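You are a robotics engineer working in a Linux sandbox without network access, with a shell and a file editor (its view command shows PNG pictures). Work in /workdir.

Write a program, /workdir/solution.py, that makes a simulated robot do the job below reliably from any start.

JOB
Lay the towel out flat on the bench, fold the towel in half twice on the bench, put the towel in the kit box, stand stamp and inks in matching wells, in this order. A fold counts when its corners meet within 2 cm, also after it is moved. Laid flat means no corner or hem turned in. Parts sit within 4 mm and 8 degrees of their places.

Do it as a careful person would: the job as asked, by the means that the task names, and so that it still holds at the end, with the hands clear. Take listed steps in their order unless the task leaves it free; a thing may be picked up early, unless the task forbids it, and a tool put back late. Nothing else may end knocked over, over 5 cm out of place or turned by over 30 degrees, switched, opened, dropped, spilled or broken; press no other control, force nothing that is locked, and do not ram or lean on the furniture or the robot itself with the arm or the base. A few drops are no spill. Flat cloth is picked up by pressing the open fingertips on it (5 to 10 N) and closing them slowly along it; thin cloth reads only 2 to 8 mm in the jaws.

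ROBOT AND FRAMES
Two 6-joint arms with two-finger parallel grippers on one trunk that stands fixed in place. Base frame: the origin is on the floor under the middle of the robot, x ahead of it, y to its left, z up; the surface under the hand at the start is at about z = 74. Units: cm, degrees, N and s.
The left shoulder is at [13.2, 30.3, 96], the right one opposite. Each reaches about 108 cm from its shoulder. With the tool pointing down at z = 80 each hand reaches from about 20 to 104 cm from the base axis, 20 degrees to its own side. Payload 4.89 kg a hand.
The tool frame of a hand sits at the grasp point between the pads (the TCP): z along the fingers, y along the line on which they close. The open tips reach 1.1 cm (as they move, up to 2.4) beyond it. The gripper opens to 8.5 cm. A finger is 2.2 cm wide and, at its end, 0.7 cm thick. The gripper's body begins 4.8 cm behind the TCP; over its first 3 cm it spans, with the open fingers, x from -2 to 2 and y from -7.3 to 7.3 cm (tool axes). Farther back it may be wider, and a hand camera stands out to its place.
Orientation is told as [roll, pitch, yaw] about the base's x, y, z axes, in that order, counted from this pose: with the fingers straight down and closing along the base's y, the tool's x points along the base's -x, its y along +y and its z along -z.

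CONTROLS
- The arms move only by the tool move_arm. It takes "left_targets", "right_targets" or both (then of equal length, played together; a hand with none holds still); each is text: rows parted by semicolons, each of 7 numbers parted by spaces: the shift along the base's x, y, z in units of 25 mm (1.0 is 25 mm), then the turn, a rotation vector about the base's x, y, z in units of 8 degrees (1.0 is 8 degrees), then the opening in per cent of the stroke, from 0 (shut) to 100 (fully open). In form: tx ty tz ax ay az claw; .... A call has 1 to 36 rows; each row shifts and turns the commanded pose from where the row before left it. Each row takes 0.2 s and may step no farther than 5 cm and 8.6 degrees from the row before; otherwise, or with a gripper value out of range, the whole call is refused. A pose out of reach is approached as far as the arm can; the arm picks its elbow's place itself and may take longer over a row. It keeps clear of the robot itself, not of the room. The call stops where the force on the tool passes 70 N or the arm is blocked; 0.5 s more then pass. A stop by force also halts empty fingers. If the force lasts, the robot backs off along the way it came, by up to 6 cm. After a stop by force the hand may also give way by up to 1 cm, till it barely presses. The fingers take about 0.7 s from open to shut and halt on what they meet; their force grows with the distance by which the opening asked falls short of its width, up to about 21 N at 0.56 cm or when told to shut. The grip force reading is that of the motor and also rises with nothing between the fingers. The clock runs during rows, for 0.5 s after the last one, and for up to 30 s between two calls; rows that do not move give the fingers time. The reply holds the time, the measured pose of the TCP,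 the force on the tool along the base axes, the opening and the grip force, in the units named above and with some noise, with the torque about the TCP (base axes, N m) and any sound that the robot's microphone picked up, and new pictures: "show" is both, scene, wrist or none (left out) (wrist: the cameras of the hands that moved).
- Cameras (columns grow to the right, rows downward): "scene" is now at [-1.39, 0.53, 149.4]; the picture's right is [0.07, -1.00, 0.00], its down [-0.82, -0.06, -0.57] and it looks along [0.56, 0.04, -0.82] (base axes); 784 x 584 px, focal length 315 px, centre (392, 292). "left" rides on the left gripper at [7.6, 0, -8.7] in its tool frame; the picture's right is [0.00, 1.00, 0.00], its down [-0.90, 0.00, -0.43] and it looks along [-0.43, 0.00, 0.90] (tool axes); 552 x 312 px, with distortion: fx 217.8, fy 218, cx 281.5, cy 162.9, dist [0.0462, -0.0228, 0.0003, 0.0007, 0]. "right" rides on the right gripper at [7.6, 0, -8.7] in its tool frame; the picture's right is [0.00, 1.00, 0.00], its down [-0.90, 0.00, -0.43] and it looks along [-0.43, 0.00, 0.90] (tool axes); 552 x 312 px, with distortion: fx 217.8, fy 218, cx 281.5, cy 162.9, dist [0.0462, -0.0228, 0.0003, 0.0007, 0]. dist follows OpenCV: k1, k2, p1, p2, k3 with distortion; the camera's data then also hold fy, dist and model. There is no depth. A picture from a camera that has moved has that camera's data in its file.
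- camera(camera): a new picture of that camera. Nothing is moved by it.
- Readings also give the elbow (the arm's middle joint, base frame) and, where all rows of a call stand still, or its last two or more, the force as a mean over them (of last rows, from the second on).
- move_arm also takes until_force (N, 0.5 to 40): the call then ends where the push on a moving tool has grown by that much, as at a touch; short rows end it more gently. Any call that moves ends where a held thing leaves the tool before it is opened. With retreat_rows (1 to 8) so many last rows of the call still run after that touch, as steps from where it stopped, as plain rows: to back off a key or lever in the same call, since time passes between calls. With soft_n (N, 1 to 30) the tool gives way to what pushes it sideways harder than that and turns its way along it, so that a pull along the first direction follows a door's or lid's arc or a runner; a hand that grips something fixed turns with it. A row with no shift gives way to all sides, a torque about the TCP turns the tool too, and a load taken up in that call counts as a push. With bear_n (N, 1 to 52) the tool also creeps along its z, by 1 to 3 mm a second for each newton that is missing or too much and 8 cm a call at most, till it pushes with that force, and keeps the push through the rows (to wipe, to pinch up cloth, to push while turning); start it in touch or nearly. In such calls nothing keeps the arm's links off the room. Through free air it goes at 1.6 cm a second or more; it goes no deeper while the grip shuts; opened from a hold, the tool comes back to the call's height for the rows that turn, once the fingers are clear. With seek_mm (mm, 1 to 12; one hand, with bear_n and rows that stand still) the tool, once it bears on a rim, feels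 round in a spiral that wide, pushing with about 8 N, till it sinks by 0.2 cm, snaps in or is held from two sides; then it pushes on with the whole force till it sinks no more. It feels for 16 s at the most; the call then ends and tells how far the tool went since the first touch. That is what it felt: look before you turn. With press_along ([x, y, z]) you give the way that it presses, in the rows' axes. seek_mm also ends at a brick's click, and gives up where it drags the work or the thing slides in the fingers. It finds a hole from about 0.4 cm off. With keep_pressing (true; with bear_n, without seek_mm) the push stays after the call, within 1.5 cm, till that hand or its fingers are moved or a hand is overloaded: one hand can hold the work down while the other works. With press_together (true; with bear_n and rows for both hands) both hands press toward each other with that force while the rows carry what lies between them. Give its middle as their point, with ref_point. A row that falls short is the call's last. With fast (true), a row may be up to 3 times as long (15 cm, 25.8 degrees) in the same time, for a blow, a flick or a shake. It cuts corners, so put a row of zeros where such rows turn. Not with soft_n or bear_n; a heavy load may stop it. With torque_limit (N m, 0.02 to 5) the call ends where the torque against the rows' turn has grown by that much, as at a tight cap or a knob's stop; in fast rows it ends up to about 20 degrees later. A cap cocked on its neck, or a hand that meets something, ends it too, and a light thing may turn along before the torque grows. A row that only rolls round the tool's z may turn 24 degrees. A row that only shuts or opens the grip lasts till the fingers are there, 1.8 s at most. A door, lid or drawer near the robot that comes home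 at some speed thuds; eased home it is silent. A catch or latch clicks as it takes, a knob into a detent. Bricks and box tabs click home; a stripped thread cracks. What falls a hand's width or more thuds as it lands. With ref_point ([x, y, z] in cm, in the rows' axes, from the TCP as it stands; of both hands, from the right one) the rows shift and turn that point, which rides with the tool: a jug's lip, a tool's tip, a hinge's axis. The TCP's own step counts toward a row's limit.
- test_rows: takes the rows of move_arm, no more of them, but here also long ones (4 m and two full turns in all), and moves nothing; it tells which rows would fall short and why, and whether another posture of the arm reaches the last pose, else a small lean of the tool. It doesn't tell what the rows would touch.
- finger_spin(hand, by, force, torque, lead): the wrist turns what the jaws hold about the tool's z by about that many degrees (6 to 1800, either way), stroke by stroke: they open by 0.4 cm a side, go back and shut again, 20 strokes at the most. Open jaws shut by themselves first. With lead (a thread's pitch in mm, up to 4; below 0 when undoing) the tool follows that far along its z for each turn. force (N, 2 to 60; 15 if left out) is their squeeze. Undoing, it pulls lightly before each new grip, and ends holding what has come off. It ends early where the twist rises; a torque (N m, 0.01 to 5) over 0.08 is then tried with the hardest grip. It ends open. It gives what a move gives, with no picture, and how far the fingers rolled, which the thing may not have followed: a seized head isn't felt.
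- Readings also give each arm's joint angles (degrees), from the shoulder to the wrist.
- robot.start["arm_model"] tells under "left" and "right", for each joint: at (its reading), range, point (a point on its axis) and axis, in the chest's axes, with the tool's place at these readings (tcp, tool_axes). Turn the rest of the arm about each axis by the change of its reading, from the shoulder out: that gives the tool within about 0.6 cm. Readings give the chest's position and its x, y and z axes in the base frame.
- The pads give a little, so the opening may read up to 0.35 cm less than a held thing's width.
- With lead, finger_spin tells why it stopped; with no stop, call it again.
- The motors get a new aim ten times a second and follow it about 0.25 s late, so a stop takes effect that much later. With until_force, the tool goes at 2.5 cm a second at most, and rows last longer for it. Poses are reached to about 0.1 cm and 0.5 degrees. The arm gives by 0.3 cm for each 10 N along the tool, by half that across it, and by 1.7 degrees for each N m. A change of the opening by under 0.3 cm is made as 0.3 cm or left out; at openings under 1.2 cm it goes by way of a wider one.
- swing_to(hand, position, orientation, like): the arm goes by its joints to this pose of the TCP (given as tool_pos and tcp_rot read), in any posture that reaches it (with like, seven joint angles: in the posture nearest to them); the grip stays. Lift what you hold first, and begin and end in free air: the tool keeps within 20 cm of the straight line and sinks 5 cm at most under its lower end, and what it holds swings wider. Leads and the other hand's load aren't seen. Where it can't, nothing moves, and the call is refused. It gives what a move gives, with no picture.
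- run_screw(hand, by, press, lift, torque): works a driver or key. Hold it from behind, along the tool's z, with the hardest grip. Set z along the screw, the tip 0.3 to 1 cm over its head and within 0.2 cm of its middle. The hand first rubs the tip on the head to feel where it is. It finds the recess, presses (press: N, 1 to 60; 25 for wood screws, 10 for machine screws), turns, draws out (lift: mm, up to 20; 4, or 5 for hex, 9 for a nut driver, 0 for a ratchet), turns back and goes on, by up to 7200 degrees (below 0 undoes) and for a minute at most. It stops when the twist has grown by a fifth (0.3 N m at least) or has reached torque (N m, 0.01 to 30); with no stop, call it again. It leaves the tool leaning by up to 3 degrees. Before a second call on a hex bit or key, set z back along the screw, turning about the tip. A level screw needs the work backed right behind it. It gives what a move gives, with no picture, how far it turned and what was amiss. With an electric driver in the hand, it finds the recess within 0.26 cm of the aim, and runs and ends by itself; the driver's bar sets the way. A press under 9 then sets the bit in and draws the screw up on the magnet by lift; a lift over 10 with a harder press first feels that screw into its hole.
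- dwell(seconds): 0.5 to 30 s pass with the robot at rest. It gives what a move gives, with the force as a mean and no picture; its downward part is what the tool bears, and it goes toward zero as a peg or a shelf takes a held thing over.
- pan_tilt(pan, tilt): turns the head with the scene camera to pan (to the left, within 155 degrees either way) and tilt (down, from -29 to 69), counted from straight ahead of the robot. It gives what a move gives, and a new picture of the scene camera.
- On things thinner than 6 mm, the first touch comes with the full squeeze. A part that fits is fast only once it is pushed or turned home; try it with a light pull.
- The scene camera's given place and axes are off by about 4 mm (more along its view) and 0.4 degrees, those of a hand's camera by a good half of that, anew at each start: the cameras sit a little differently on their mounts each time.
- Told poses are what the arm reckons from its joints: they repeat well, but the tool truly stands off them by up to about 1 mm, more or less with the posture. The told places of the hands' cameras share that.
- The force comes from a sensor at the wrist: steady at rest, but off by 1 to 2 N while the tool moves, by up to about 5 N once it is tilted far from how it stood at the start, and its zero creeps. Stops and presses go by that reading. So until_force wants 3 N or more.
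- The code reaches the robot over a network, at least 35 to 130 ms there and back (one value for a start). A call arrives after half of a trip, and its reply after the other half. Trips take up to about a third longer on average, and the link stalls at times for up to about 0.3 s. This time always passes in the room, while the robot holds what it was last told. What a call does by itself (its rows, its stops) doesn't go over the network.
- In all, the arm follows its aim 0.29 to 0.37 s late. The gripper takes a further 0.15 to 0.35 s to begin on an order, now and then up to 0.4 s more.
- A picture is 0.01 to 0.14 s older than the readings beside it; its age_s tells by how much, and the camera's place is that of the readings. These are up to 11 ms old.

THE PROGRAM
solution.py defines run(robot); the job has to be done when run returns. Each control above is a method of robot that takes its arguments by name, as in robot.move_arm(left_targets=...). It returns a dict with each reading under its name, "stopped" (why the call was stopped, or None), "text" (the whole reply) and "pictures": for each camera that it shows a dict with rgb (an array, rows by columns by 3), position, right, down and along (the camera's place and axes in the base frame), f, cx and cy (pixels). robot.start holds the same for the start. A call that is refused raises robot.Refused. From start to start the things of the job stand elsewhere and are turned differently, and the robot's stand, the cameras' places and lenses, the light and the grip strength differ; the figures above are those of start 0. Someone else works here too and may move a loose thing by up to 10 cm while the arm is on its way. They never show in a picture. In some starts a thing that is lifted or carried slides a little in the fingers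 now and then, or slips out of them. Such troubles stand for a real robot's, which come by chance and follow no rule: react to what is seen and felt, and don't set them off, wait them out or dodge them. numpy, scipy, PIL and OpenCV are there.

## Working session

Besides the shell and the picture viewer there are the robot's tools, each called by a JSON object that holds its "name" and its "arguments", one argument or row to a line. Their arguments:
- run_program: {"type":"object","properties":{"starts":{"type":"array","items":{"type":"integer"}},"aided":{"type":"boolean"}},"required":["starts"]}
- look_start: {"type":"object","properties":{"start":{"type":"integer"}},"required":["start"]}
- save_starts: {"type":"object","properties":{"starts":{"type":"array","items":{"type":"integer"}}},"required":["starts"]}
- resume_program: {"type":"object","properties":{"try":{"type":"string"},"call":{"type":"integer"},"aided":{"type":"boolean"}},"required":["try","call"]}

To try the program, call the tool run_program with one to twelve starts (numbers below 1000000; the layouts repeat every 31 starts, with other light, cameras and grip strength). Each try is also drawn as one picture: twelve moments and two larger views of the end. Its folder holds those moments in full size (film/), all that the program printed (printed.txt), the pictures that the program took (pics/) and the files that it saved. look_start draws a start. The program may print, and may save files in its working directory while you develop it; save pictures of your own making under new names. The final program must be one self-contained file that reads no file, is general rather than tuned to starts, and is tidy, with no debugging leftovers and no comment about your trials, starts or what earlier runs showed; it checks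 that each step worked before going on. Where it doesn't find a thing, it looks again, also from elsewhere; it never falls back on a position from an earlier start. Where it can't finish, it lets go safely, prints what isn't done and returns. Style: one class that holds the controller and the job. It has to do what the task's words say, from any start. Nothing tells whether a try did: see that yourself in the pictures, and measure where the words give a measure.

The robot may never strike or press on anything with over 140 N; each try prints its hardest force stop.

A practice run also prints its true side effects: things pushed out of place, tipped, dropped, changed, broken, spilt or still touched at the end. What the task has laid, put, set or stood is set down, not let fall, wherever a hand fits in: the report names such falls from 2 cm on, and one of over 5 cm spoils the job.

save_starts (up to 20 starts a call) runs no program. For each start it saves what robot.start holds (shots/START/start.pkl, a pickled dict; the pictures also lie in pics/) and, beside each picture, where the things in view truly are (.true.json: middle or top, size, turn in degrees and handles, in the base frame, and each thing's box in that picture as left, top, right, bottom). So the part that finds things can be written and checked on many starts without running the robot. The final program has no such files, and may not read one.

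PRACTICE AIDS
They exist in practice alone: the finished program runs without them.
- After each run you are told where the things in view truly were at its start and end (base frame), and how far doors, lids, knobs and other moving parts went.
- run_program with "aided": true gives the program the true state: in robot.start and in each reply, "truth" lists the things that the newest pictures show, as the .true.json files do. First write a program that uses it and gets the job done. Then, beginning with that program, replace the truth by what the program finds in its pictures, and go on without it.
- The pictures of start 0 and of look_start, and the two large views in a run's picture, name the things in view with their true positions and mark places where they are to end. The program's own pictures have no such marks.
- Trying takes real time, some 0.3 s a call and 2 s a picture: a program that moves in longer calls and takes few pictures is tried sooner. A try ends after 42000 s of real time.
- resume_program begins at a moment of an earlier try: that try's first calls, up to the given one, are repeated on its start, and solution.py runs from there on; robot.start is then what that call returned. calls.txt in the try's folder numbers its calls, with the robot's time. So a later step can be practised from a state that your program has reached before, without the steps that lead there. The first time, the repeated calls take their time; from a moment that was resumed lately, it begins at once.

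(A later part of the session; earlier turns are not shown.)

```bash
cd /workdir; cat src/50_towel_hold.py
```

```text
    # ------------------------------------------------------------------ handling cloth

    def plan_grips(self, tips, bite=BITES[0], held=None):
        """The best way to pinch a tip with each of these hands, beside those `held`; or None."""
        options = {hand: list(self.grips_on(hand, tip, bite)) for hand, tip in tips.items()}
        options.update({hand: [grip] for hand, grip in (held or {}).items()})
        return self.cheapest(options, bite + 0.8)

    def grips_on(self, hand, tip, bite):
        """The ways to pinch a tip that leave the wrist free to turn it as far as planned.

        One finger stands on the cloth and the other sweeps the tip toward it.
        """
        now = self.pose(hand)[3]
        for swing in (0, 15, -15, 30, -30, 42, -42):
            out, turn = self.toward(self.heading(tip.out) + swing), tip.turn - swing
            across = self.leftward(out)
            middle = tip.point - 1.2 * (tip.out @ across) * across - (bite - 0.8) / 2 * out
            for pose in self.stances(hand, middle, out, 2.0, bite + 0.8):
                twist = abs(self.posture(hand, pose).twist + turn)
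                if twist < WRIST_RANGE:
                    cost = (abs(swing) / 30 + (np.hypot(*pose[4:6]) / 30) ** 2 + twist / 600
                            + abs(pose[3] - now) / 900)
                    yield SimpleNamespace(pose=pose, out=out, bite=bite, cost=cost, tip=tip,
                                          last_yaw=pose[3] + turn)

    def stances(self, hand, middle, out, roll, opening):
        """The poses that set both fingertips on the bench round a point, one further `out`."""
        across = self.leftward(out)
        across *= np.sign(across @ (middle - self.arms[hand].base[:2]))
        for yaw in self.heading(out) + np.array([-90, 90]):
            lean = 0
            while lean < MAX_LEAN:
                heel = min(lean / 12, 1.0) * across
                pose = self.at(middle + heel, BENCH_Z, yaw, lean * across - roll * out)
                easy = self.comfortable(hand, self.shifted(pose, z=BENCH_Z + 2))
                if easy and self.headroom(pose, opening) > 0.5:
                    yield self.unwound(hand, pose)
                lean += 10 if easy or not lean else 2

    def close_up(self, grips):
        """For each hand, a closer look at the tip that it is about to pinch."""
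        poses = {hand: self.viewpoint(hand, grip.tip.point - grip.tip.out, 22, [grip.pose[3]])
                 for hand, grip in grips.items()}
        self.travel(poses, over=BENCH_Z + 8, opening=STROKE)
        return {hand: self.same_tip(self.silhouette([self.picture(hand)], grip.tip.point, 13, 0.07),
                                    grip.tip) for hand, grip in grips.items()}

    def same_tip(self, shape, tip):
        """The tip of a closer view that answers to one seen before."""
        tips = [other for other in (self.tips_of(shape) if shape else [])
                if self.gap(other.point, tip.point) < 4.0 and other.out @ tip.out > 0.2]
        if not tips:
            raise RuntimeError("the towel is not where it was")
        same = min(tips, key=lambda other: other.blunt + self.gap(other.point, tip.point) / 3)
        same.turn = tip.turn + self.wrap(self.heading(tip.out) - self.heading(same.out))
        return same

    def pinch(self, grips, thickness=0.0):
        """Press the open fingertips on the cloth and shut them, the inner one staying in place."""
        self.touch_down({hand: grip.pose for hand, grip in grips.items()},
                        {hand: grip.bite + 0.8 for hand, grip in grips.items()})
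        force, rows = (10, 10) if thickness else (8, 7)
        self.stroke({hand: grip.out for hand, grip in grips.items()}, 0.0, force, (4, rows, 3),
                    thickness)
        self.lift(grips, 3.0 if thickness else 1.5, step=1.0)

    def touch_down(self, poses, openings):
        """Bring the hands over these poses and lower each until its fingertips rest there."""
        self.opening.update(openings)
        self.travel({hand: self.shifted(pose, z=BENCH_Z + 2.8) for hand, pose in poses.items()},
                    over=BENCH_Z + 9)
        for hand, pose in poses.items():
            self.move({hand: [self.shifted(pose, z=BENCH_Z - 1.2)]}, step=0.4, ease=1, until_force=3.5)

    def stroke(self, ways, opening, force, timing, thickness=0.0):
        """Bear on the cloth and move the jaws, one finger staying put and one going its way.

        `timing` counts the rows before, during and after the jaws' motion.
        """
        before, during, after = timing
        rows = {}
        for hand, way in ways.items():
            widths = np.linspace(self.opening[hand], opening, during + 1)
            widths = np.pad(widths, (before, after), "edge")
            shifts = widths / 2 - 0.005 * (-1) ** np.arange(len(widths))
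            sinking = self.shortening(np.maximum(widths, widths[0]))
            changes = np.column_stack([np.outer(shifts, way), -sinking, 0 * widths,
                                       -np.outer(self.roll_over(thickness, widths), way)])
            rows[hand] = self.rows_along(hand, self.pose(hand) + changes - changes[0])
            rows[hand][:, 6] = 100 * widths[1:] / STROKE
            self.opening[hand] = opening
        self.send(rows, bear_n=force)

    @staticmethod
    def roll_over(step, opening):
        """The roll that sets the outer fingertip lower than the inner one by this step."""
        return np.minimum(np.degrees(step / (opening + 0.7)), 16 * abs(step))

    @staticmethod
    def shortening(opening):
        """How far the fingertips draw back as the jaws open."""
        return 1.3 * (np.maximum(opening, 0) / STROKE) ** 2.5

    def lift(self, hands, by, **options):
        return self.move({hand: [self.pose(hand) + [0, 0, by, 0, 0, 0]] for hand in hands}, **options)

    def stance(self, hand, middle, out, opening, roll=0.0):
        """The most upright stance that leaves the wrist free to turn both ways; or None."""
        now = self.pose(hand)[3]
        poses = [pose for pose in self.stances(hand, middle, out, roll, opening)
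                 if abs(self.posture(hand, pose).twist) < 125]
        return min(poses, key=lambda pose: np.hypot(*pose[4:6]) + abs(pose[3] - now) / 30,
                   default=None)

    def iron(self, corners, strokes, inset=1.7):
        """Pin the cloth with one finger, and sweep it out to the corner with the other."""
        for name in strokes:
            poses, ways = {}, {}
            for hand, corner in corners.items():
                way = getattr(corner, name)
                middle = corner.point - inset * corner.out + (inset - 3.7) * way
                pose = self.stance(hand, middle, way, 7.4)
                if pose is not None:
                    poses[hand] = pose - [*3.0 * way, 0, 0, *self.roll_over(-HOVER, 1.2) * way]
                    ways[hand] = way
            if poses:
                self.touch_down(poses, dict.fromkeys(poses, 1.2))
                self.stroke(ways, 7.2, 5, (1, 8, 6), -HOVER)
                self.lift(poses, 9)

    def slide(self, shape, by):
        """Draw the whole towel over the bench, pressing on it near its leading edge."""
        way = self.unit(by)
        edge = max(shape.outline, key=lambda point: self.unit(point - shape.centre) @ way) - 4 * way
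        for hand in sorted(HANDS, key=lambda hand: self.gap(edge, self.arms[hand].base)):
            out = self.leftward(self.unit(edge - self.arms[hand].base[:2]))
            pose = self.stance(hand, edge, out, 2.0)
            if pose is not None and self.headroom(self.shifted(pose, by), 2.0) > 0.5:
                self.touch_down({hand: pose}, {hand: 2.0})
                self.move({hand: [self.shifted(self.pose(hand), by)]}, step=0.8, bear_n=5)
                return self.lift([hand], 9)
        raise RuntimeError("the towel can't be drawn to its place")

    def holding(self):
        return [hand for hand in HANDS if self.opening[hand] == 0 and self.width(hand) > 0.06]

    def carry(self, paths, **options):
        """A move with cloth in the hands, which must still be there afterwards."""
        self.go(paths, **options)
        if set(paths) - set(self.holding()):
            raise RuntimeError("the towel slipped from a hand")

    def laying_pose(self, hand, point, z, yaw, out):
        """A pose for setting an edge down with the fingers sloping along the cloth."""
        other = OTHER[hand]
        beside = self.parked(other)
        if other in self.holding():
            beside = self.shifted(self.risen(other, z), point - self.pose(hand)[:2], z)
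        for slope in (35, 28, 20, 10, 0):
            pose = self.leaned(hand, self.at(point, z, yaw, -slope * out))
            if (not self.posture(hand, pose).cramped
                    and self.room_between({hand: pose, other: beside}) > ARM_GAP
                    and min(self.headroom(self.shifted(pose, by), 1.6) for by in (0, 2 * out)) > 0.7):
                break
        return pose

    def release(self, outs, draw=3.5):
        """Open the hands and draw them out from under the cloth."""
        self.set_jaws(outs, 1.6)
        poses = {hand: self.pose(hand) for hand in outs}
        self.move({hand: [self.shifted(pose, (draw - 1) * outs[hand], pose[2] + 0.5),
                          self.shifted(pose, draw * outs[hand], pose[2] + 3),
                          self.at(pose[:2] + draw * outs[hand], BENCH_Z + 8, pose[3])]
                   for hand, pose in poses.items()}, step=2.5)
        self.shake_off(outs)

    def shake_off(self, hands):
        """Open wide before rising, so that no cloth stays draped on a finger."""
        self.set_jaws(hands, STROKE)
        self.lift(hands, 5)

    def put_down(self):
        """Lower whatever cloth is held onto a free part of the bench and take the hands away."""
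        hands = self.holding()
        if len(hands) == 2 and self.pose("right")[2] > BENCH_Z + 20:
            self.set_jaws([hands.pop()], STROKE)
        paths = {hand: [self.shifted(self.pose(hand), z=BENCH_Z + 3)] for hand in hands}
        if len(hands) == 1 and self.pose(hands[0])[2] > BENCH_Z + 20:
            pose, points = self.pose(hands[0]), self.bench.grid.points[..., :2]
            cost = np.linalg.norm(points - pose[:2], axis=2)
            cost += 9 * np.maximum(14 - np.minimum(self.bench.clear, self.bench.inside), 0)
            for hand in {"left", *hands}:
                cost += 9 * np.maximum(np.linalg.norm(points - self.arms[hand].base[:2], axis=2) - 90, 0)
            above = self.at(points.reshape(-1, 2)[cost.argmin()], BENCH_Z + 50, pose[3])
            paths = {hands[0]: [above, self.shifted(above, z=BENCH_Z + 4)]}
            self.towel_near = above[:2]
            self.make_way(hands[0], paths[hands[0]])
        if hands:
            self.move(paths, step=3.0, ease=6)
        self.set_jaws(HANDS, 3.0)
        self.move({hand: [self.risen(hand, BENCH_Z + 8)] for hand in HANDS})
        self.shake_off(HANDS)

    # ------------------------------------------------------------------ laying the towel flat

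    def lay_flat(self):
        """Work on the towel until its outline is the whole rectangle, and give that outline."""
        steps, areas, laid = [], [], []
        for _ in range(45):
            try:
                shape = self.find_towel()
                sides, corners = self.misfit(shape, TOWEL_SHORT, TOWEL_LONG)
                ready, ironed = sides < 9 and self.in_reach(shape), steps[-2:].count("iron")
                astray = self.site.centre - shape.centre
                if ready and max(sides, corners) < 0.9 + 0.2 * ironed:
                    return shape
                if sides < 9 and not ready and np.hypot(*astray) > 1.5 and steps[-1:] != ["slide"]:
                    steps.append("slide")
                    self.slide(shape, astray)
                elif sides < 2.5 - ironed and corners < 4.5 and ironed < 2:
                    strokes = ("aside", "ahead") if steps[-1:] == ["iron"] else ("out",)
                    steps.append("iron")
                    for pair in self.corners_of(shape).values():
                        self.iron({hand: tip for hand, tip in pair.items()
                                   if tip.missing > 0.55 or sides > 0.9}, strokes)
                else:
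                    steps.append("hang")
                    areas.append(shape.area)
                    stuck = len(areas) > 3 and max(areas[-3:]) < 1.03 * max(areas[:-3])
                    grips = None if stuck else self.best_pair(shape, laid)
                    if grips:
                        laid = self.spread(grips)
                    else:
                        areas, laid = [], []
                        self.draw_out(shape)
            except RuntimeError:
                self.put_down()
        raise RuntimeError("the towel would not lie flat")

    def in_reach(self, shape):
        """Whether an open towel lies clear on the bench, with its far corners ready to be pinched."""
        return (self.clearance(shape.outline).min() > 0.3 and self.on_bench(shape.outline).min() > 2
                and self.plan_pair(self.corners_of(shape)["far"]) is not None)

    def draw_out(self, shape):
        """Take the likeliest corner in the left hand and trail the towel out from it."""
        def cost(grip):
            return (grip.tip.angle / 30 + 0.3 * grip.cost + 2 * self.misses_at(grip.tip)
                    - self.gap(grip.tip.point, shape.centre) / 8)

        grips = [grip for tip in self.tips_of(shape) if self.clearance(tip.point) > 1.5
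                 for grip in self.grips_on("left", tip, BITES[0])]
        if grips:
            self.take({"left": min(grips, key=cost)})
            self.trail()
        else:
            self.fetch(shape)

    def fetch(self, shape):
        """Take the towel by its middle and set it down where its corners can be got at."""
        grips = [self.edge_grip(hand, shape.centre + 3 * out, out, 6.0, 0.0)
                 for hand in HANDS for out in self.toward(np.arange(0, 180, 30)).T]
        grip = min(filter(None, grips), key=lambda grip: np.hypot(*grip.pose[4:6]), default=None)
        if grip is None:
            raise RuntimeError("the towel is out of reach")
        self.pinch({grip.hand: grip})
        self.lift([grip.hand], 45, step=3.0)
        self.put_down()

    def misses_at(self, tip):
        return sum(self.gap(tip.point, point) < 3 for point in self.misses)

    def take(self, grips, bites=BITES, firm=0.155):
        """Look closely and pinch, again where a hand gets no firm hold.  Gives the grips made."""
        held = {}
        for bite in bites:
            self.misses += [grip.tip.point for hand, grip in grips.items() if hand not in held]
            tips = self.close_up({hand: grip for hand, grip in grips.items() if hand not in held})
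            grips = self.plan_grips(tips, bite, held)
            if grips is None:
                break
            self.pinch({hand: grips[hand] for hand in tips})
            held = {hand: grip for hand, grip in grips.items()
                    if self.width(hand) > (firm if bite == bites[0] else 0.115)}
            if len(held) == len(grips):
                self.misses = []
                return grips
            self.release({hand: grip.out for hand, grip in grips.items() if hand not in held})
        raise RuntimeError("a corner could not be pinched")

    def trail(self):
        """Let the towel hang from the left hand, then lay it in a line toward the right one."""
        def merit(line):
            spans = {hand: np.linalg.norm(line - arm.base[:2], axis=1)
                     for hand, arm in self.arms.items()}
            room = np.minimum(self.clearance(line), self.on_bench(line) + 1) - TRAIL_WIDTHS
            return 0.25 * self.gap(line[0], line[-1]) + min(
                2, room.min(), 90 - spans["left"][0], 95 - spans["left"][-1], 95 - spans["right"][-1])

        heads = [self.on_site(ahead, left) for ahead in (-9, -4, 1, 6) for left in (-29, -25, -21)]
        ways = [length * self.toward(self.site.angle + turn)
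                for turn in (90, 80, 100, 70, 110, 60, 50) for length in (57, 52, 46)]
        tail, *_, head = max((np.linspace(head + way, head, len(TRAIL_WIDTHS))
                              for way in ways for head in heads), key=merit)
        start = self.pose("left")
        yaw = start[3] + np.clip(self.wrap(self.heading(head - tail) + 90 - start[3], 180), -60, 60)
        yaw = np.clip(yaw, -130, 110)
        high = BENCH_Z + TOWEL_DIAGONAL + 8
        rise = [self.shifted(start, z=high), self.at(tail, high, yaw), self.at(tail, high - 8, yaw)]
        self.make_way("left", rise + [self.at(head, BENCH_Z + 1.5, yaw)])
        self.carry({"left": rise}, step=4.0, ease=6)
        self.carry({"left": [self.at(head, BENCH_Z + 1.5, yaw)]}, step=3.0, ease=5)
        self.release({"left": self.unit(head - tail)})
        self.towel_near = self.site.centre

    def plan_pair(self, tips):
        """Grips on two tips, with the turn that each makes in laying the cloth out; or None."""
        across = self.unit(tips["left"].point - tips["right"].point)
        turn = self.wrap(self.heading(self.site.left) - self.heading(across))
        flipped = (tips["left"].out + tips["right"].out) @ self.leftward(across) < 0
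        lasts = {hand: self.heading(across) - 90 + SIDE[hand] * (-45 if flipped else 135) for hand in HANDS}
        return self.plan_grips({hand: self.turning(tip, lasts[hand], turn) for hand, tip in tips.items()})

    def turning(self, tip, heading, further=0.0):
        """A tip that is to be turned to point this way, and then further, while it is held."""
        return SimpleNamespace(**{**vars(tip), "turn": further + self.wrap(heading - self.heading(tip.out))})

    def doubt(self, shape, first, second):
        """How unlikely two tips are to be the ends of a long hem or, less useful, of a diagonal."""
        span, share = self.gap(first.point, second.point), shape.area / (TOWEL_LONG * TOWEL_SHORT)
        beside = (shape.outline - first.point) @ self.leftward(self.unit(second.point - first.point))
        as_hem = (max(TOWEL_LONG - 4 - span, 3 * (span - TOWEL_LONG - 0.5), 0) / 4
                  + max(min(beside.max(), -beside.min()) - 3, 0) / (16 if share > 0.5 else 6)
                  + 1.6 * (0.7 - self.runs_with_weave(shape, first.point, second.point))
                  + 2 * (share < 0.33))
        as_diagonal = 1.7 + 2 * (share > 0.5) + max(TOWEL_DIAGONAL - 7 - span, 0) / 4
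        return min(as_hem, as_diagonal) + sum(0.8 * tip.blunt + 0.2 * self.misses_at(tip)
                                              for tip in (first, second))

    def best_pair(self, shape, laid):
        """Grips on the two most promising tips, and rather not on those that were just laid."""
        options, wide_open = [], shape.area > 0.65 * TOWEL_LONG * TOWEL_SHORT
        for ends in combinations([tip for tip in self.tips_of(shape) if tip.angle < 147], 2):
            first, second = (tip.point for tip in ends)
            again = laid and all(min(self.gap(tip.point, p) for p in laid) < 6 for tip in ends)
            if (self.gap(first, second) > TOWEL_SHORT + 3
                    or wide_open and abs((first - second) @ self.site.left) > TOWEL_SHORT - 2):
                nearness = (shape.centre - (first + second) / 2) @ self.site.ahead
                doubt = self.doubt(shape, *ends) + wide_open * nearness / 20 + 1.5 * bool(again)
                options.append((doubt, ends))
        best, least = None, 4.5
        for doubt, ends in sorted(options, key=lambda option: option[0]):
            for left, right in permutations(ends):
                if doubt > least or self.unit(left.point - right.point) @ self.site.left < -0.2:
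                    continue
                grips = self.plan_pair({"left": left, "right": right})
                if grips:
                    cost = doubt + 0.1 * sum(grip.cost for grip in grips.values())
                    if cost < least:
                        best, least = grips, cost
        return best

    def tauten(self, most, shares):
        """Draw the hands apart until the cloth pulls.  Gives the span at which it is just taut."""
        across = (self.pose("left") - self.pose("right"))[:2]
        extra = most * self.unit(across) - across
        self.move({hand: [self.shifted(self.pose(hand), SIDE[hand] * share * extra)]
                   for hand, share in shares.items()},
                  step=0.5 * max(shares.values()), ease=1, until_force=3)
        return self.gap(*map(self.pose, HANDS)) - 1.2

    def spread(self, grips):
        """Hang the towel from two corners, pull it taut, and lay it on the site toward the robot.

        Gives the places where the corners were laid.
        """
        grips = self.take(grips)
        starts = {hand: self.pose(hand) for hand in HANDS}
        span = self.gap(*starts.values()) - 1.5
        yaws = {hand: grip.last_yaw for hand, grip in grips.items()}

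        def abreast(ahead, z, span, aside=0.0):
            return {hand: self.at(self.on_site(ahead, aside + SIDE[hand] * span / 2), BENCH_Z + z,
                                  yaws[hand] + 45 * SIDE[hand]) for hand in HANDS}

        hung = abreast(0, TOWEL_SHORT + 4, span, min(span - TOWEL_LONG + 4, 0) / 2)
        self.carry({hand: [self.shifted(0.8 * starts[hand] + 0.2 * hung[hand], z=BENCH_Z + 20), hung[hand]]
                    for hand in HANDS}, step=3.5, ease=6)
        span = self.tauten(TOWEL_DIAGONAL, {"left": 1.0, "right": 0.0})
        if self.holding() == ["left"] or (span < TOWEL_SHORT and len(self.holding()) == 2):
            self.set_jaws(["right"], STROKE)
            self.trail()
            return []
        drop = TOWEL_SHORT - 1.5 if span < TOWEL_LONG else TOWEL_LONG * TOWEL_SHORT / TOWEL_DIAGONAL
        near = TOWEL_SHORT / 2 - drop
        self.carry({hand: [pose] for hand, pose in abreast(near + drop + 3, drop + 2.5, span).items()},
                   step=3.0, ease=6)
        outs = {hand: self.unit(SIDE[hand] * self.site.left - self.site.ahead) for hand in HANDS}
        paths = {}
        for hand in HANDS:
            places = [self.on_site(near, SIDE[hand] * half) for half in np.arange(span / 2, 12, -0.5)]
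            place = next((p for p in places if min(self.clearance(p), self.on_bench(p)) > 3.5), places[-1])
            last = self.laying_pose(hand, place, BENCH_Z + 1.0, yaws[hand], outs[hand])
            paths[hand] = [self.shifted(last + part * (self.pose(hand) - last), -lead * self.site.ahead)
                           for part, lead in ((0.88, 3.5), (0.5, 3.0))]
            paths[hand] += [self.shifted(last, 2.5 * self.site.ahead, BENCH_Z + 2.5), last]
        self.carry(paths, step=2.5, ease=3)
        self.release(outs)
        self.towel_near = self.site.centre
        return [path[-1] for path in paths.values()]
```

```bash
cd /workdir; cat src/60_fold.py src/70_parts.py
```

```text
    # ------------------------------------------------------------------ folding

    def inspect(self, long, short, tolerance):
        """The outline of the folded towel, which has to be a clean rectangle of this size."""
        shape = self.find_towel(20 + 0.68 * long)
        if min(max(self.misfit(shape, *size)) for size in permutations((long, short))) > tolerance:
            raise RuntimeError("the towel's corners don't meet")
        return shape

    def fold_lengthwise(self, shape):
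        """Bring the far hem over onto the near one, taut so that it can't roll under."""
        corners = self.corners_of(shape)
        grips, goals = self.take(self.plan_pair(corners["far"]), FOLDING_BITES, 0.115), corners["near"]
        starts = {hand: self.pose(hand) for hand in HANDS}
        self.carry({hand: [self.shifted(start, 3 * goals[hand].ahead, BENCH_Z + 5.5)]
                    for hand, start in starts.items()}, step=2.0)
        span = self.tauten(TOWEL_LONG + 0.5, dict.fromkeys(HANDS, 0.5))
        left, right = (goals[hand].point - 1.3 * goals[hand].ahead for hand in HANDS)
        paths = {}
        for hand, goal in goals.items():
            place = (left + right) / 2 + SIDE[hand] * span / 2 * self.unit(left - right)
            start = self.shifted(starts[hand], (span - self.gap(*starts.values())) / 2 * goal.aside)
            last = self.laying_pose(hand, place, BENCH_Z + 1.2, grips[hand].last_yaw, goal.out)
            paths[hand] = [self.shifted((1 - part) * start + part * last, z=BENCH_Z + height)
                           for part, height in FOLDING_ARC]
        self.carry(paths, step=2.0)
        self.release({hand: goal.out for hand, goal in goals.items()})
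        self.towel_near = shape.centre + TOWEL_SHORT / 4 * goals["left"].ahead
        self.iron(goals, ("out",))

    def edge_grip(self, hand, point, out, bite, thickness):
        """A grip on an edge of the folded towel; or None."""
        pose = self.stance(hand, point - (bite - 0.8) / 2 * out, out, bite + 0.8,
                           self.roll_over(thickness, bite + 0.8))
        if pose is None:
            return None
        return SimpleNamespace(hand=hand, pose=pose, out=out, bite=bite, thickness=thickness,
                               anchor=point - bite * out)

    def take_edge(self, grip, least):
        """Pinch an edge.  If the jaws hold less than this, smooth it out again and give False."""
        self.pinch({grip.hand: grip}, grip.thickness)
        if self.width(grip.hand) > least:
            return True
        self.lift([grip.hand], -3.5, step=0.4, ease=1, until_force=3.5)
        self.stroke({grip.hand: grip.out}, 7.0, 4, (0, 8, 5))
        self.lift([grip.hand], 9)
        return False

    def crosswise_plans(self, shape, bite):
        """The ways for one hand to take either end of the strip over to the other end."""
        corners = self.corners_of(shape)
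        ends = {end: (corners["near"][end].point + corners["far"][end].point) / 2 for end in HANDS}
        for hand, end in product(HANDS, HANDS):
            out, stack = self.unit(ends[end] - ends[OTHER[end]]), corners["near"][OTHER[end]]
            grip = self.edge_grip(hand, ends[end], out, bite, 2 * LAYER)
            if grip is None:
                continue
            goal = ends[OTHER[end]] + (bite - 1.2) * out + 0.4 * stack.ahead
            last = self.laying_pose(hand, goal, BENCH_Z + 1.8, grip.pose[3], -out)
            path = [self.at((grip.anchor + goal) / 2, BENCH_Z + PAD_LONG - bite + 1.4, last[3]),
                    self.at(goal + 3.1 * out, BENCH_Z + 6.5, last[3], last[4:6] / 2), last]
            if self.gap(last, goal) < 0.1 and all(self.workable(hand, pose, 1.6)
                                                  for pose in (grip.pose, last)):
                cost = (np.hypot(*grip.pose[4:6]) + np.linalg.norm(last[4:6] - 35 * out)
                        + 8 * out @ self.unit(shape.centre - self.box.bay))
                yield SimpleNamespace(grip=grip, path=path, stack=stack, cost=cost)

    def fold_crosswise(self, tolerance):
        """Fold the strip end over end.  Gives the heading of the new crease from the middle."""
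        for bite in (4.8, 5.4, 4.4):
            shape = self.inspect(TOWEL_LONG, PAD_SHORT, tolerance)
            plan = min(self.crosswise_plans(shape, bite), key=lambda plan: plan.cost, default=None)
            if plan and self.take_edge(plan.grip, 0.235):
                hand, out = plan.grip.hand, plan.grip.out
                self.make_way(hand, plan.path)
                self.carry({hand: plan.path[:1]}, step=2.0, ease=3)
                self.carry({hand: plan.path[1:]}, step=1.5, ease=3)
                self.release({hand: -out}, draw=5.5)
                self.towel_near = shape.centre - PAD_LONG / 2 * out
                self.iron({hand: plan.stack}, ("aside",), 2.8)
                return self.heading(out)
        raise RuntimeError("the end of the folded towel could not be pinched")

    # ------------------------------------------------------------------ into the box

    def box_towel(self, heading, tolerance):
        """Slide the towel behind the box, then draw it by its crease over the wall into the bay.

        It never hangs free, so its layers stay as they are.
        """
        bites = CREASE_BITES
        for _ in range(8):
            self.find_box()
            placing = self.placing(self.inspect(PAD_LONG, PAD_SHORT, tolerance), heading)
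            ready, heading = self.ready_placing(placing[2]), placing[2]
            plan = self.plan_entry(placing, bites[0])
            if plan is None or self.gap(placing, ready) > 2.5 or abs(heading - ready[2]) > 7:
                heading = self.shove(self.route(placing, ready))
            elif self.take_edge(plan.grip, 0.14):
                return self.draw_in(plan, tolerance)
            else:
                bites = np.roll(bites, -1)
        raise RuntimeError("the towel could not be brought to the box")

    def placing(self, shape, heading):
        """Middle (x, y) and heading of the folded towel, which heads roughly this way."""
        corners = self.box_round(shape).corners
        sides = np.roll(corners, -1, axis=0) - corners
        turns = [self.wrap(self.heading(way) - heading) for way in sides - np.roll(sides, 2, axis=0)]
        return np.append(corners.mean(axis=0), heading + min(turns, key=abs))

    def ready_placing(self, heading):
        """Where the towel has to lie, crease toward the box, for a hand to draw it in."""
        away = self.box.along * np.sign(self.box.along @ self.box.bay)
        heading += self.wrap(self.heading(-away) - heading)
        for gap, aside in product((7.5, 8.5, 6.5, 5.0, 3.5), (0, -2, 2, -4, 4)):
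            middle = self.box.bay + (BOX_HALF + gap + PAD_LONG / 2) * away + aside * self.box.across
            if all(self.plan_entry(np.append(middle + error * away, heading), 2.0)
                   for error in (0.5, -0.5)):
                return np.append(middle, heading)
        raise RuntimeError("no hand reaches behind the box")

    def plan_entry(self, placing, bite):
        """A grip on the crease, and the pose in which it is laid in the bay; or None."""
        out = self.toward(placing[2])
        inward = self.box.along * np.sign(self.box.along @ out)
        goal = self.box.bay + (PAD_LONG / 2 - bite + 0.2) * inward
        grips = [self.edge_grip(hand, placing[:2] + PAD_LONG / 2 * out, out, bite, 4 * LAYER)
                 for hand in HANDS]
        plans = []
        for grip, slope in product(filter(None, grips), (25, 15, 5, -5)):
            yaw = grip.pose[3] + self.wrap(self.heading(inward) - placing[2])
            last = self.at(goal, TRAY_Z + 1.5, yaw, -slope * inward)
            if self.workable(grip.hand, last, 1.6):
                plans.append(SimpleNamespace(grip=grip, last=last, inward=inward,
                                             cost=3 * np.hypot(*grip.pose[4:6]) - slope))
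        return min(plans, key=lambda plan: plan.cost, default=None)

    def route(self, start, goal):
        """Placings that lead the folded towel to a goal, round whatever stands in between."""
        def cost(route):
            ahead = self.toward(route[:, 2]).T
            rim = route[:, None, :2] + RIM * [PAD_LONG, PAD_SHORT] @ np.stack(
                [ahead, self.leftward(ahead.T).T], axis=1)
            margin = np.minimum(self.clearance(rim), self.on_bench(rim)).min(axis=1)
            span = np.min([np.linalg.norm(route[:, :2] + 7 * ahead - arm.base[:2], axis=1)
                           for arm in self.arms.values()], axis=0)
            return (5 * np.maximum(3 - margin, 0).sum() + max(span.max(), 90)
                    + 0.2 * np.linalg.norm(np.diff(rim, axis=0), axis=2).mean(axis=1).sum())

        vias = [(start + goal) / 2 + [x, y, share * (goal[2] - start[2])] for x, y, share
                in product(range(-6, 31, 3), range(-24, 25, 6), (0, -0.5, -0.25, 0.25, 0.5))]
        return min((np.vstack([np.linspace(start, via, 7), np.linspace(via, goal, 7)[1:]])
                    for via in vias), key=cost)

    def plan_shove(self, route):
        """The hand, and its poses, that follow most of a route without shifting on the towel."""
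        best = SimpleNamespace(merit=-np.inf)
        for lean, forward, turn, hand in product((0, 15, -15, 27, -27, 38, -38), (0, 4, 7.5),
                                                 range(0, 360, 30), HANDS):
            strain = abs(lean) / 14 + forward / 10
            if (len(route) - strain > best.merit
                    and forward + 4.4 * abs(np.sin(np.radians(turn))) < 10):
                poses = (self.at(placing[:2] + forward * self.toward(placing[2]), BENCH_Z + 1.5,
                                 placing[2] + turn, lean * self.toward(placing[2] + turn))
                         for placing in route)
                poses = list(takewhile(lambda pose: self.workable(hand, pose, 8.0), poses))
                twists = [self.posture(hand, pose).twist for pose in poses]
                if (len(poses) > 1 and len(poses) - strain > best.merit
                        and abs(np.diff(twists)).max() < 90):
                    best = SimpleNamespace(merit=len(poses) - strain, hand=hand, poses=poses)
        if best.merit == -np.inf:
            raise RuntimeError("no hand can slide the towel")
        return best.hand, best.poses

    def shove(self, route):
        """Press two spread fingertips on the towel and slide it.  Gives its new heading."""
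        hand, poses = self.plan_shove(route)
        self.make_way(hand, poses)
        self.touch_down({hand: poses[0]}, {hand: 8.0})
        z = self.pose(hand)[2]
        self.move({hand: [self.shifted(pose, z=z) for pose in poses[1:]]}, step=1.5, bear_n=5)
        self.lift([hand], 9)
        reached = min(range(len(poses)), key=lambda i: np.linalg.norm(
            np.append(poses[i][:2] - self.pose(hand)[:2], self.wrap(poses[i][3] - self.pose(hand)[3]) / 5)))
        self.towel_near = route[reached, :2]
        return route[reached, 2]

    def draw_in(self, plan, tolerance):
        """Draw the pinched towel over the wall, lay it in the bay, and see that it lies there."""
        hand, start = plan.grip.hand, self.pose(plan.grip.hand)
        path = [self.at(start[:2] + plan.inward, BENCH_Z + 7, start[3], -25 * plan.inward),
                self.shifted(plan.last, -3 * plan.inward, BENCH_Z + 6), plan.last]
        self.make_way(hand, path)
        self.carry({hand: path}, step=1.2, ease=3)
        self.release({hand: plan.inward}, draw=1.4)
        self.towel_near = self.box.bay
        self.find_box()
        shape = self.inspect(PAD_LONG, PAD_SHORT, tolerance + 1.5)
        if self.depth_in_bay(shape.outline).min() < -1.0:
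            raise RuntimeError("the towel hangs over the wall of the box")

    # ------------------------------------------------------------------ stamp and inks

    def view_from(self, point, height, yaw):
        """A picture by the right hand, with its camera straight above a point."""
        pose = self.at(point + 7.6 * self.toward(yaw), BENCH_Z + height, yaw)
        self.travel({"right": pose}, over=BENCH_Z + min(height, 12))
        return self.picture("right")

    def edge_slopes(self, picture, grid):
        """Softly normalised brightness gradients on a level plane, away from the pots."""
        rgb, valid = self.sample(picture, grid.points)
        inked = np.max([self.ink_strength(rgb, ink) for ink in INKS], axis=0) > 0
        usable = ndimage.binary_erosion(valid & ~self.tidied(inked, 10), iterations=3)
        light = cv2.GaussianBlur(np.log(rgb.sum(axis=2) + 30), (0, 0), 0.08 / grid.cell)
        slopes = np.dstack(np.gradient(light, grid.cell)) * usable[..., None]
        return slopes / (np.linalg.norm(slopes, axis=2, keepdims=True) + 0.15)

    def stamp_in(self, pictures, near, half):
        """Middle and yaw of the stamp: where block, knob and green dot fit in all pictures."""
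        cell, yaws = 0.1, np.arange(-45, 45, 3)
        dot, block, knob = (self.grid_around(near, half, cell, TRAY_Z + height)
                            for height in (1.5, BLOCK_HEIGHT, STAMP_HEIGHT - 0.9))

        def beside(layer, by):
            shift = np.float32([[1, 0, -by[1] / cell], [0, 1, -by[0] / cell]])
            return cv2.warpAffine(np.float32(layer), shift, layer.shape[::-1])

        def square_fit(slopes, yaw):
            sides = []
            for out in (self.toward(yaw), self.toward(yaw + 90)):
                end = np.round(17 * self.leftward(out)[::-1]).astype(int)
                line = cv2.line(np.zeros((41, 41), np.float32), 20 - end, 20 + end, 1)
                edge = np.sqrt(abs(cv2.filter2D(slopes @ out, -1, line / line.sum())))
                sides += [beside(edge, sign * STAMP_SIDE / 2 * out) for sign in (-1, 1)]
            return np.mean(sides, axis=0) ** 2

        fit, green = 0.0, 0.0
        for picture in pictures:
            slopes = self.edge_slopes(picture, knob)
            fit += np.mean([beside(abs(slopes @ out) - abs(slopes @ self.leftward(out)),
                                   KNOB_RADIUS * out)
                            for out in map(self.toward, range(0, 360, 15))], axis=0)
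            slopes = self.edge_slopes(picture, block)
            fit = fit + np.array([square_fit(slopes, yaw) for yaw in yaws])
            rgb, valid = self.sample(picture, dot.points)
            mask = valid & (self.ink_strength(cv2.blur(rgb, (3, 3)), "green") > -0.15)
            pots = cv2.dilate(np.uint8(self.tidied(mask, 13)), self.disc(12)) > 0
            green = np.maximum(green, cv2.blur(np.float32(mask & ~pots), (9, 9)))
        fit = fit / len(pictures) + 0.3 * np.array(
            [np.max([beside(green, STAMP_SIDE / 2 * self.toward(yaw + turn))
                     for turn in (0, 90, 180, 270)], axis=0) for yaw in yaws])
        fit[:, self.depth_in_box(block.points) > -1] = 0
        best = np.unravel_index(fit.argmax(), fit.shape)
        return (block.points[best[1:]][:2], yaws[best[0]], fit[best])

    def find_stamp(self):
        near = self.parts["stamp"]
        for height, half in ((10, 9), (16, 16), (10, 9)):
            pictures = [self.view_from(near + aside, height, 90.0)
                        for aside in ((6, -9), (-6, -9), (0, -1))]
            middle, yaw, fit = self.stamp_in(pictures, near, half)
            if fit > 0.68:
                if self.gap(middle, near) < 3:
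                    return middle, yaw
                near = middle
        raise RuntimeError("the stamp was not found")

    def find_pot(self, ink):
        near = self.parts[ink]
        for height, yaw in ((9, 0.0), (28, 90.0), (9, 0.0), (38, 45.0), (9, 0.0)):
            picture = self.view_from(near - (height > 9) * 6 * self.toward(yaw), height, yaw)
            grid = self.grid_around(near, height, 0.04 if height == 9 else 0.1, TRAY_Z + POT_HEIGHT)
            cap = self.round_things(picture, grid, ink, CAP_RADIUS, False)
            if cap is not None:
                if height == 9 and self.gap(cap, near) < 1.2:
                    return cap
                near = cap
        raise RuntimeError(f"the {ink} pot was not found")

    def find_well(self, name):
        """Look straight down on a well's ring; the stamp's well lies beyond the red one."""
        for _ in range(3):
            ink = "red" if name == "stamp" else name
            ring = self.box.wells[ink]
            picture = self.view_from(ring, 9, self.heading(self.box.along))
            found = self.round_things(picture, self.grid_around(ring, 5, 0.03, WELL_Z), ink,
                                      RING_RADIUS, True)
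            if found is not None and self.gap(found, ring) < 0.6:
                return self.box.wells[name] + found - ring
            self.find_box()
        raise RuntimeError(f"the well for the {name} was not found")

    def finger_room(self, name, yaw):
        """How far from a part's middle the fingers are clear of other parts and box walls."""
        for reach in np.arange(2.0, 5.0, 0.2):
            fingers = self.parts[name] + np.outer([-reach, reach], self.toward(yaw + 90))
            if (abs(self.depth_in_box(fingers)).min() < 0.5
                    or any(self.gap(finger, place) < 2.1 for finger in fingers
                           for other, place in self.parts.items() if other != name)):
                break
        return reach

    def clasp(self, point, height, yaw, size, play=2.0):
        """Come down round a part and shut the right hand.  True if it feels the right size."""
        pose = self.at(point, TRAY_Z + height, yaw)
        self.travel({"right": self.shifted(pose, z=TRAY_Z + 7)}, over=TRAY_Z + 7, opening=size + play)
        return self.move({"right": [pose]}, step=1.0, until_force=5) and self.squeeze(size)

    def squeeze(self, size):
        openings = [*np.linspace(self.opening["right"], size - 0.6, 6)[1:], 0, 0]
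        self.opening["right"] = 0.0
        self.send({"right": [[0, 0, 0.004 * (-1) ** row, 0, 0, 0, 100 * opening / STROKE]
                             for row, opening in enumerate(openings)]})
        return abs(self.width("right") - size + 0.05) < 0.3

    def let_go_of_part(self, z=TRAY_Z + 9):
        self.set_jaws(["right"], min(self.width("right") + 0.7, STROKE))
        self.go({"right": [self.shifted(self.pose("right"), z=z)]}, step=2.0)

    def pick_stamp(self):
        """Square the block to the hand, then grip the knob with the tips resting on the block."""
        self.parts["stamp"], yaw = self.find_stamp()
        upright = self.heading(self.box.along)
        yaw = upright + self.wrap(yaw - upright, 90)
        yaw, crosswise = sorted((yaw, yaw + 90), key=lambda a: -min(self.finger_room("stamp", a), 3.8))
        if self.finger_room("stamp", crosswise) > 3.1:
            self.clasp(self.parts["stamp"], 1.6, crosswise, STAMP_SIDE, play=1.1)
            self.parts["stamp"] = self.pose("right")[:2]
            self.let_go_of_part()
        if not self.clasp(self.parts["stamp"], 1.2, yaw, STAMP_SIDE):
            return False
        pose = self.pose("right")
        self.let_go_of_part(TRAY_Z + BLOCK_HEIGHT + 0.9)
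        self.set_jaws(["right"], 2 * KNOB_RADIUS + 0.45)
        self.move({"right": [self.shifted(pose, z=TRAY_Z + BLOCK_HEIGHT - 0.8)]}, step=0.2, until_force=3)
        return self.squeeze(2 * KNOB_RADIUS)

    def pick_pot(self, ink):
        self.parts[ink] = self.find_pot(ink)
        yaw = max(self.heading(self.box.along) + np.array([0, 20, -20, 45, -45, 90]),
                  key=lambda a: min(self.finger_room(ink, a), 3.8))
        return self.clasp(self.parts[ink], GRIP_HEIGHT[ink], yaw, 2 * CAP_RADIUS)

    def set_down(self, name, goal):
        """Carry the held part just clear of all else, and lower it until it touches."""
        start = self.pose("right")
        way = np.linspace(start[:2], goal[:2], 20)
        tops = [PART_HEIGHT[other] for other, place in self.parts.items()
                if other != name and np.linalg.norm(way - place, axis=1).min() < 5.2]
        z = TRAY_Z + GRIP_HEIGHT[name] + max([BOX_DEPTH, *tops]) + 1.3
        self.go({"right": [self.shifted(start, z=z)]}, step=2.0)
        self.go({"right": [self.shifted(goal, z=z)]}, step=3.0)
        self.move({"right": [self.shifted(goal, z=goal[2] + 2.5), self.shifted(goal, z=goal[2] - 0.8)]},
                  step=0.35, until_force=3.5)

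    def insert(self, name, well):
        """Put the held part into its well; if it won't go in, put it back where it stood."""
        home = self.pose("right")
        deep = TRAY_Z + GRIP_HEIGHT[name] + 0.8
        self.set_down(name, self.at(well, TRAY_Z + GRIP_HEIGHT[name], self.heading(self.box.along)))
        if self.pose("right")[2] > deep:
            self.send({"right": [[0] * 7] * 3}, bear_n=6, seek_mm=3)
        if self.pose("right")[2] > deep:
            self.set_down(name, home)
            return False
        self.parts[name] = self.pose("right")[:2]
        return True

    def top_felt(self, point, expected):
        """The height at which the shut fingertips meet something under them."""
        pose = self.at(point, expected + 2.6, self.pose("right")[3])
        self.go({"right": [pose]}, opening=0.0)
        self.move({"right": [self.shifted(pose, z=expected - 0.8)]}, step=0.3, until_force=4)
        felt = self.pose("right")[2]
        self.go({"right": [self.shifted(pose, z=BENCH_Z + 10)]})
        return felt

    def seat(self, name):
        """Stand the stamp or a pot in its well, and feel that it is down."""
        top = TRAY_Z + PART_HEIGHT[name]
        for _ in range(4):
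            self.opening["right"] = STROKE
            well = self.find_well(name)
            held = self.pick_stamp() if name == "stamp" else self.pick_pot(name)
            placed = held and self.insert(name, well)
            self.let_go_of_part()
            if placed and abs(self.top_felt(self.parts[name], top) - top) < 0.3:
                return
        raise RuntimeError(f"the {name} is not in its well")
```

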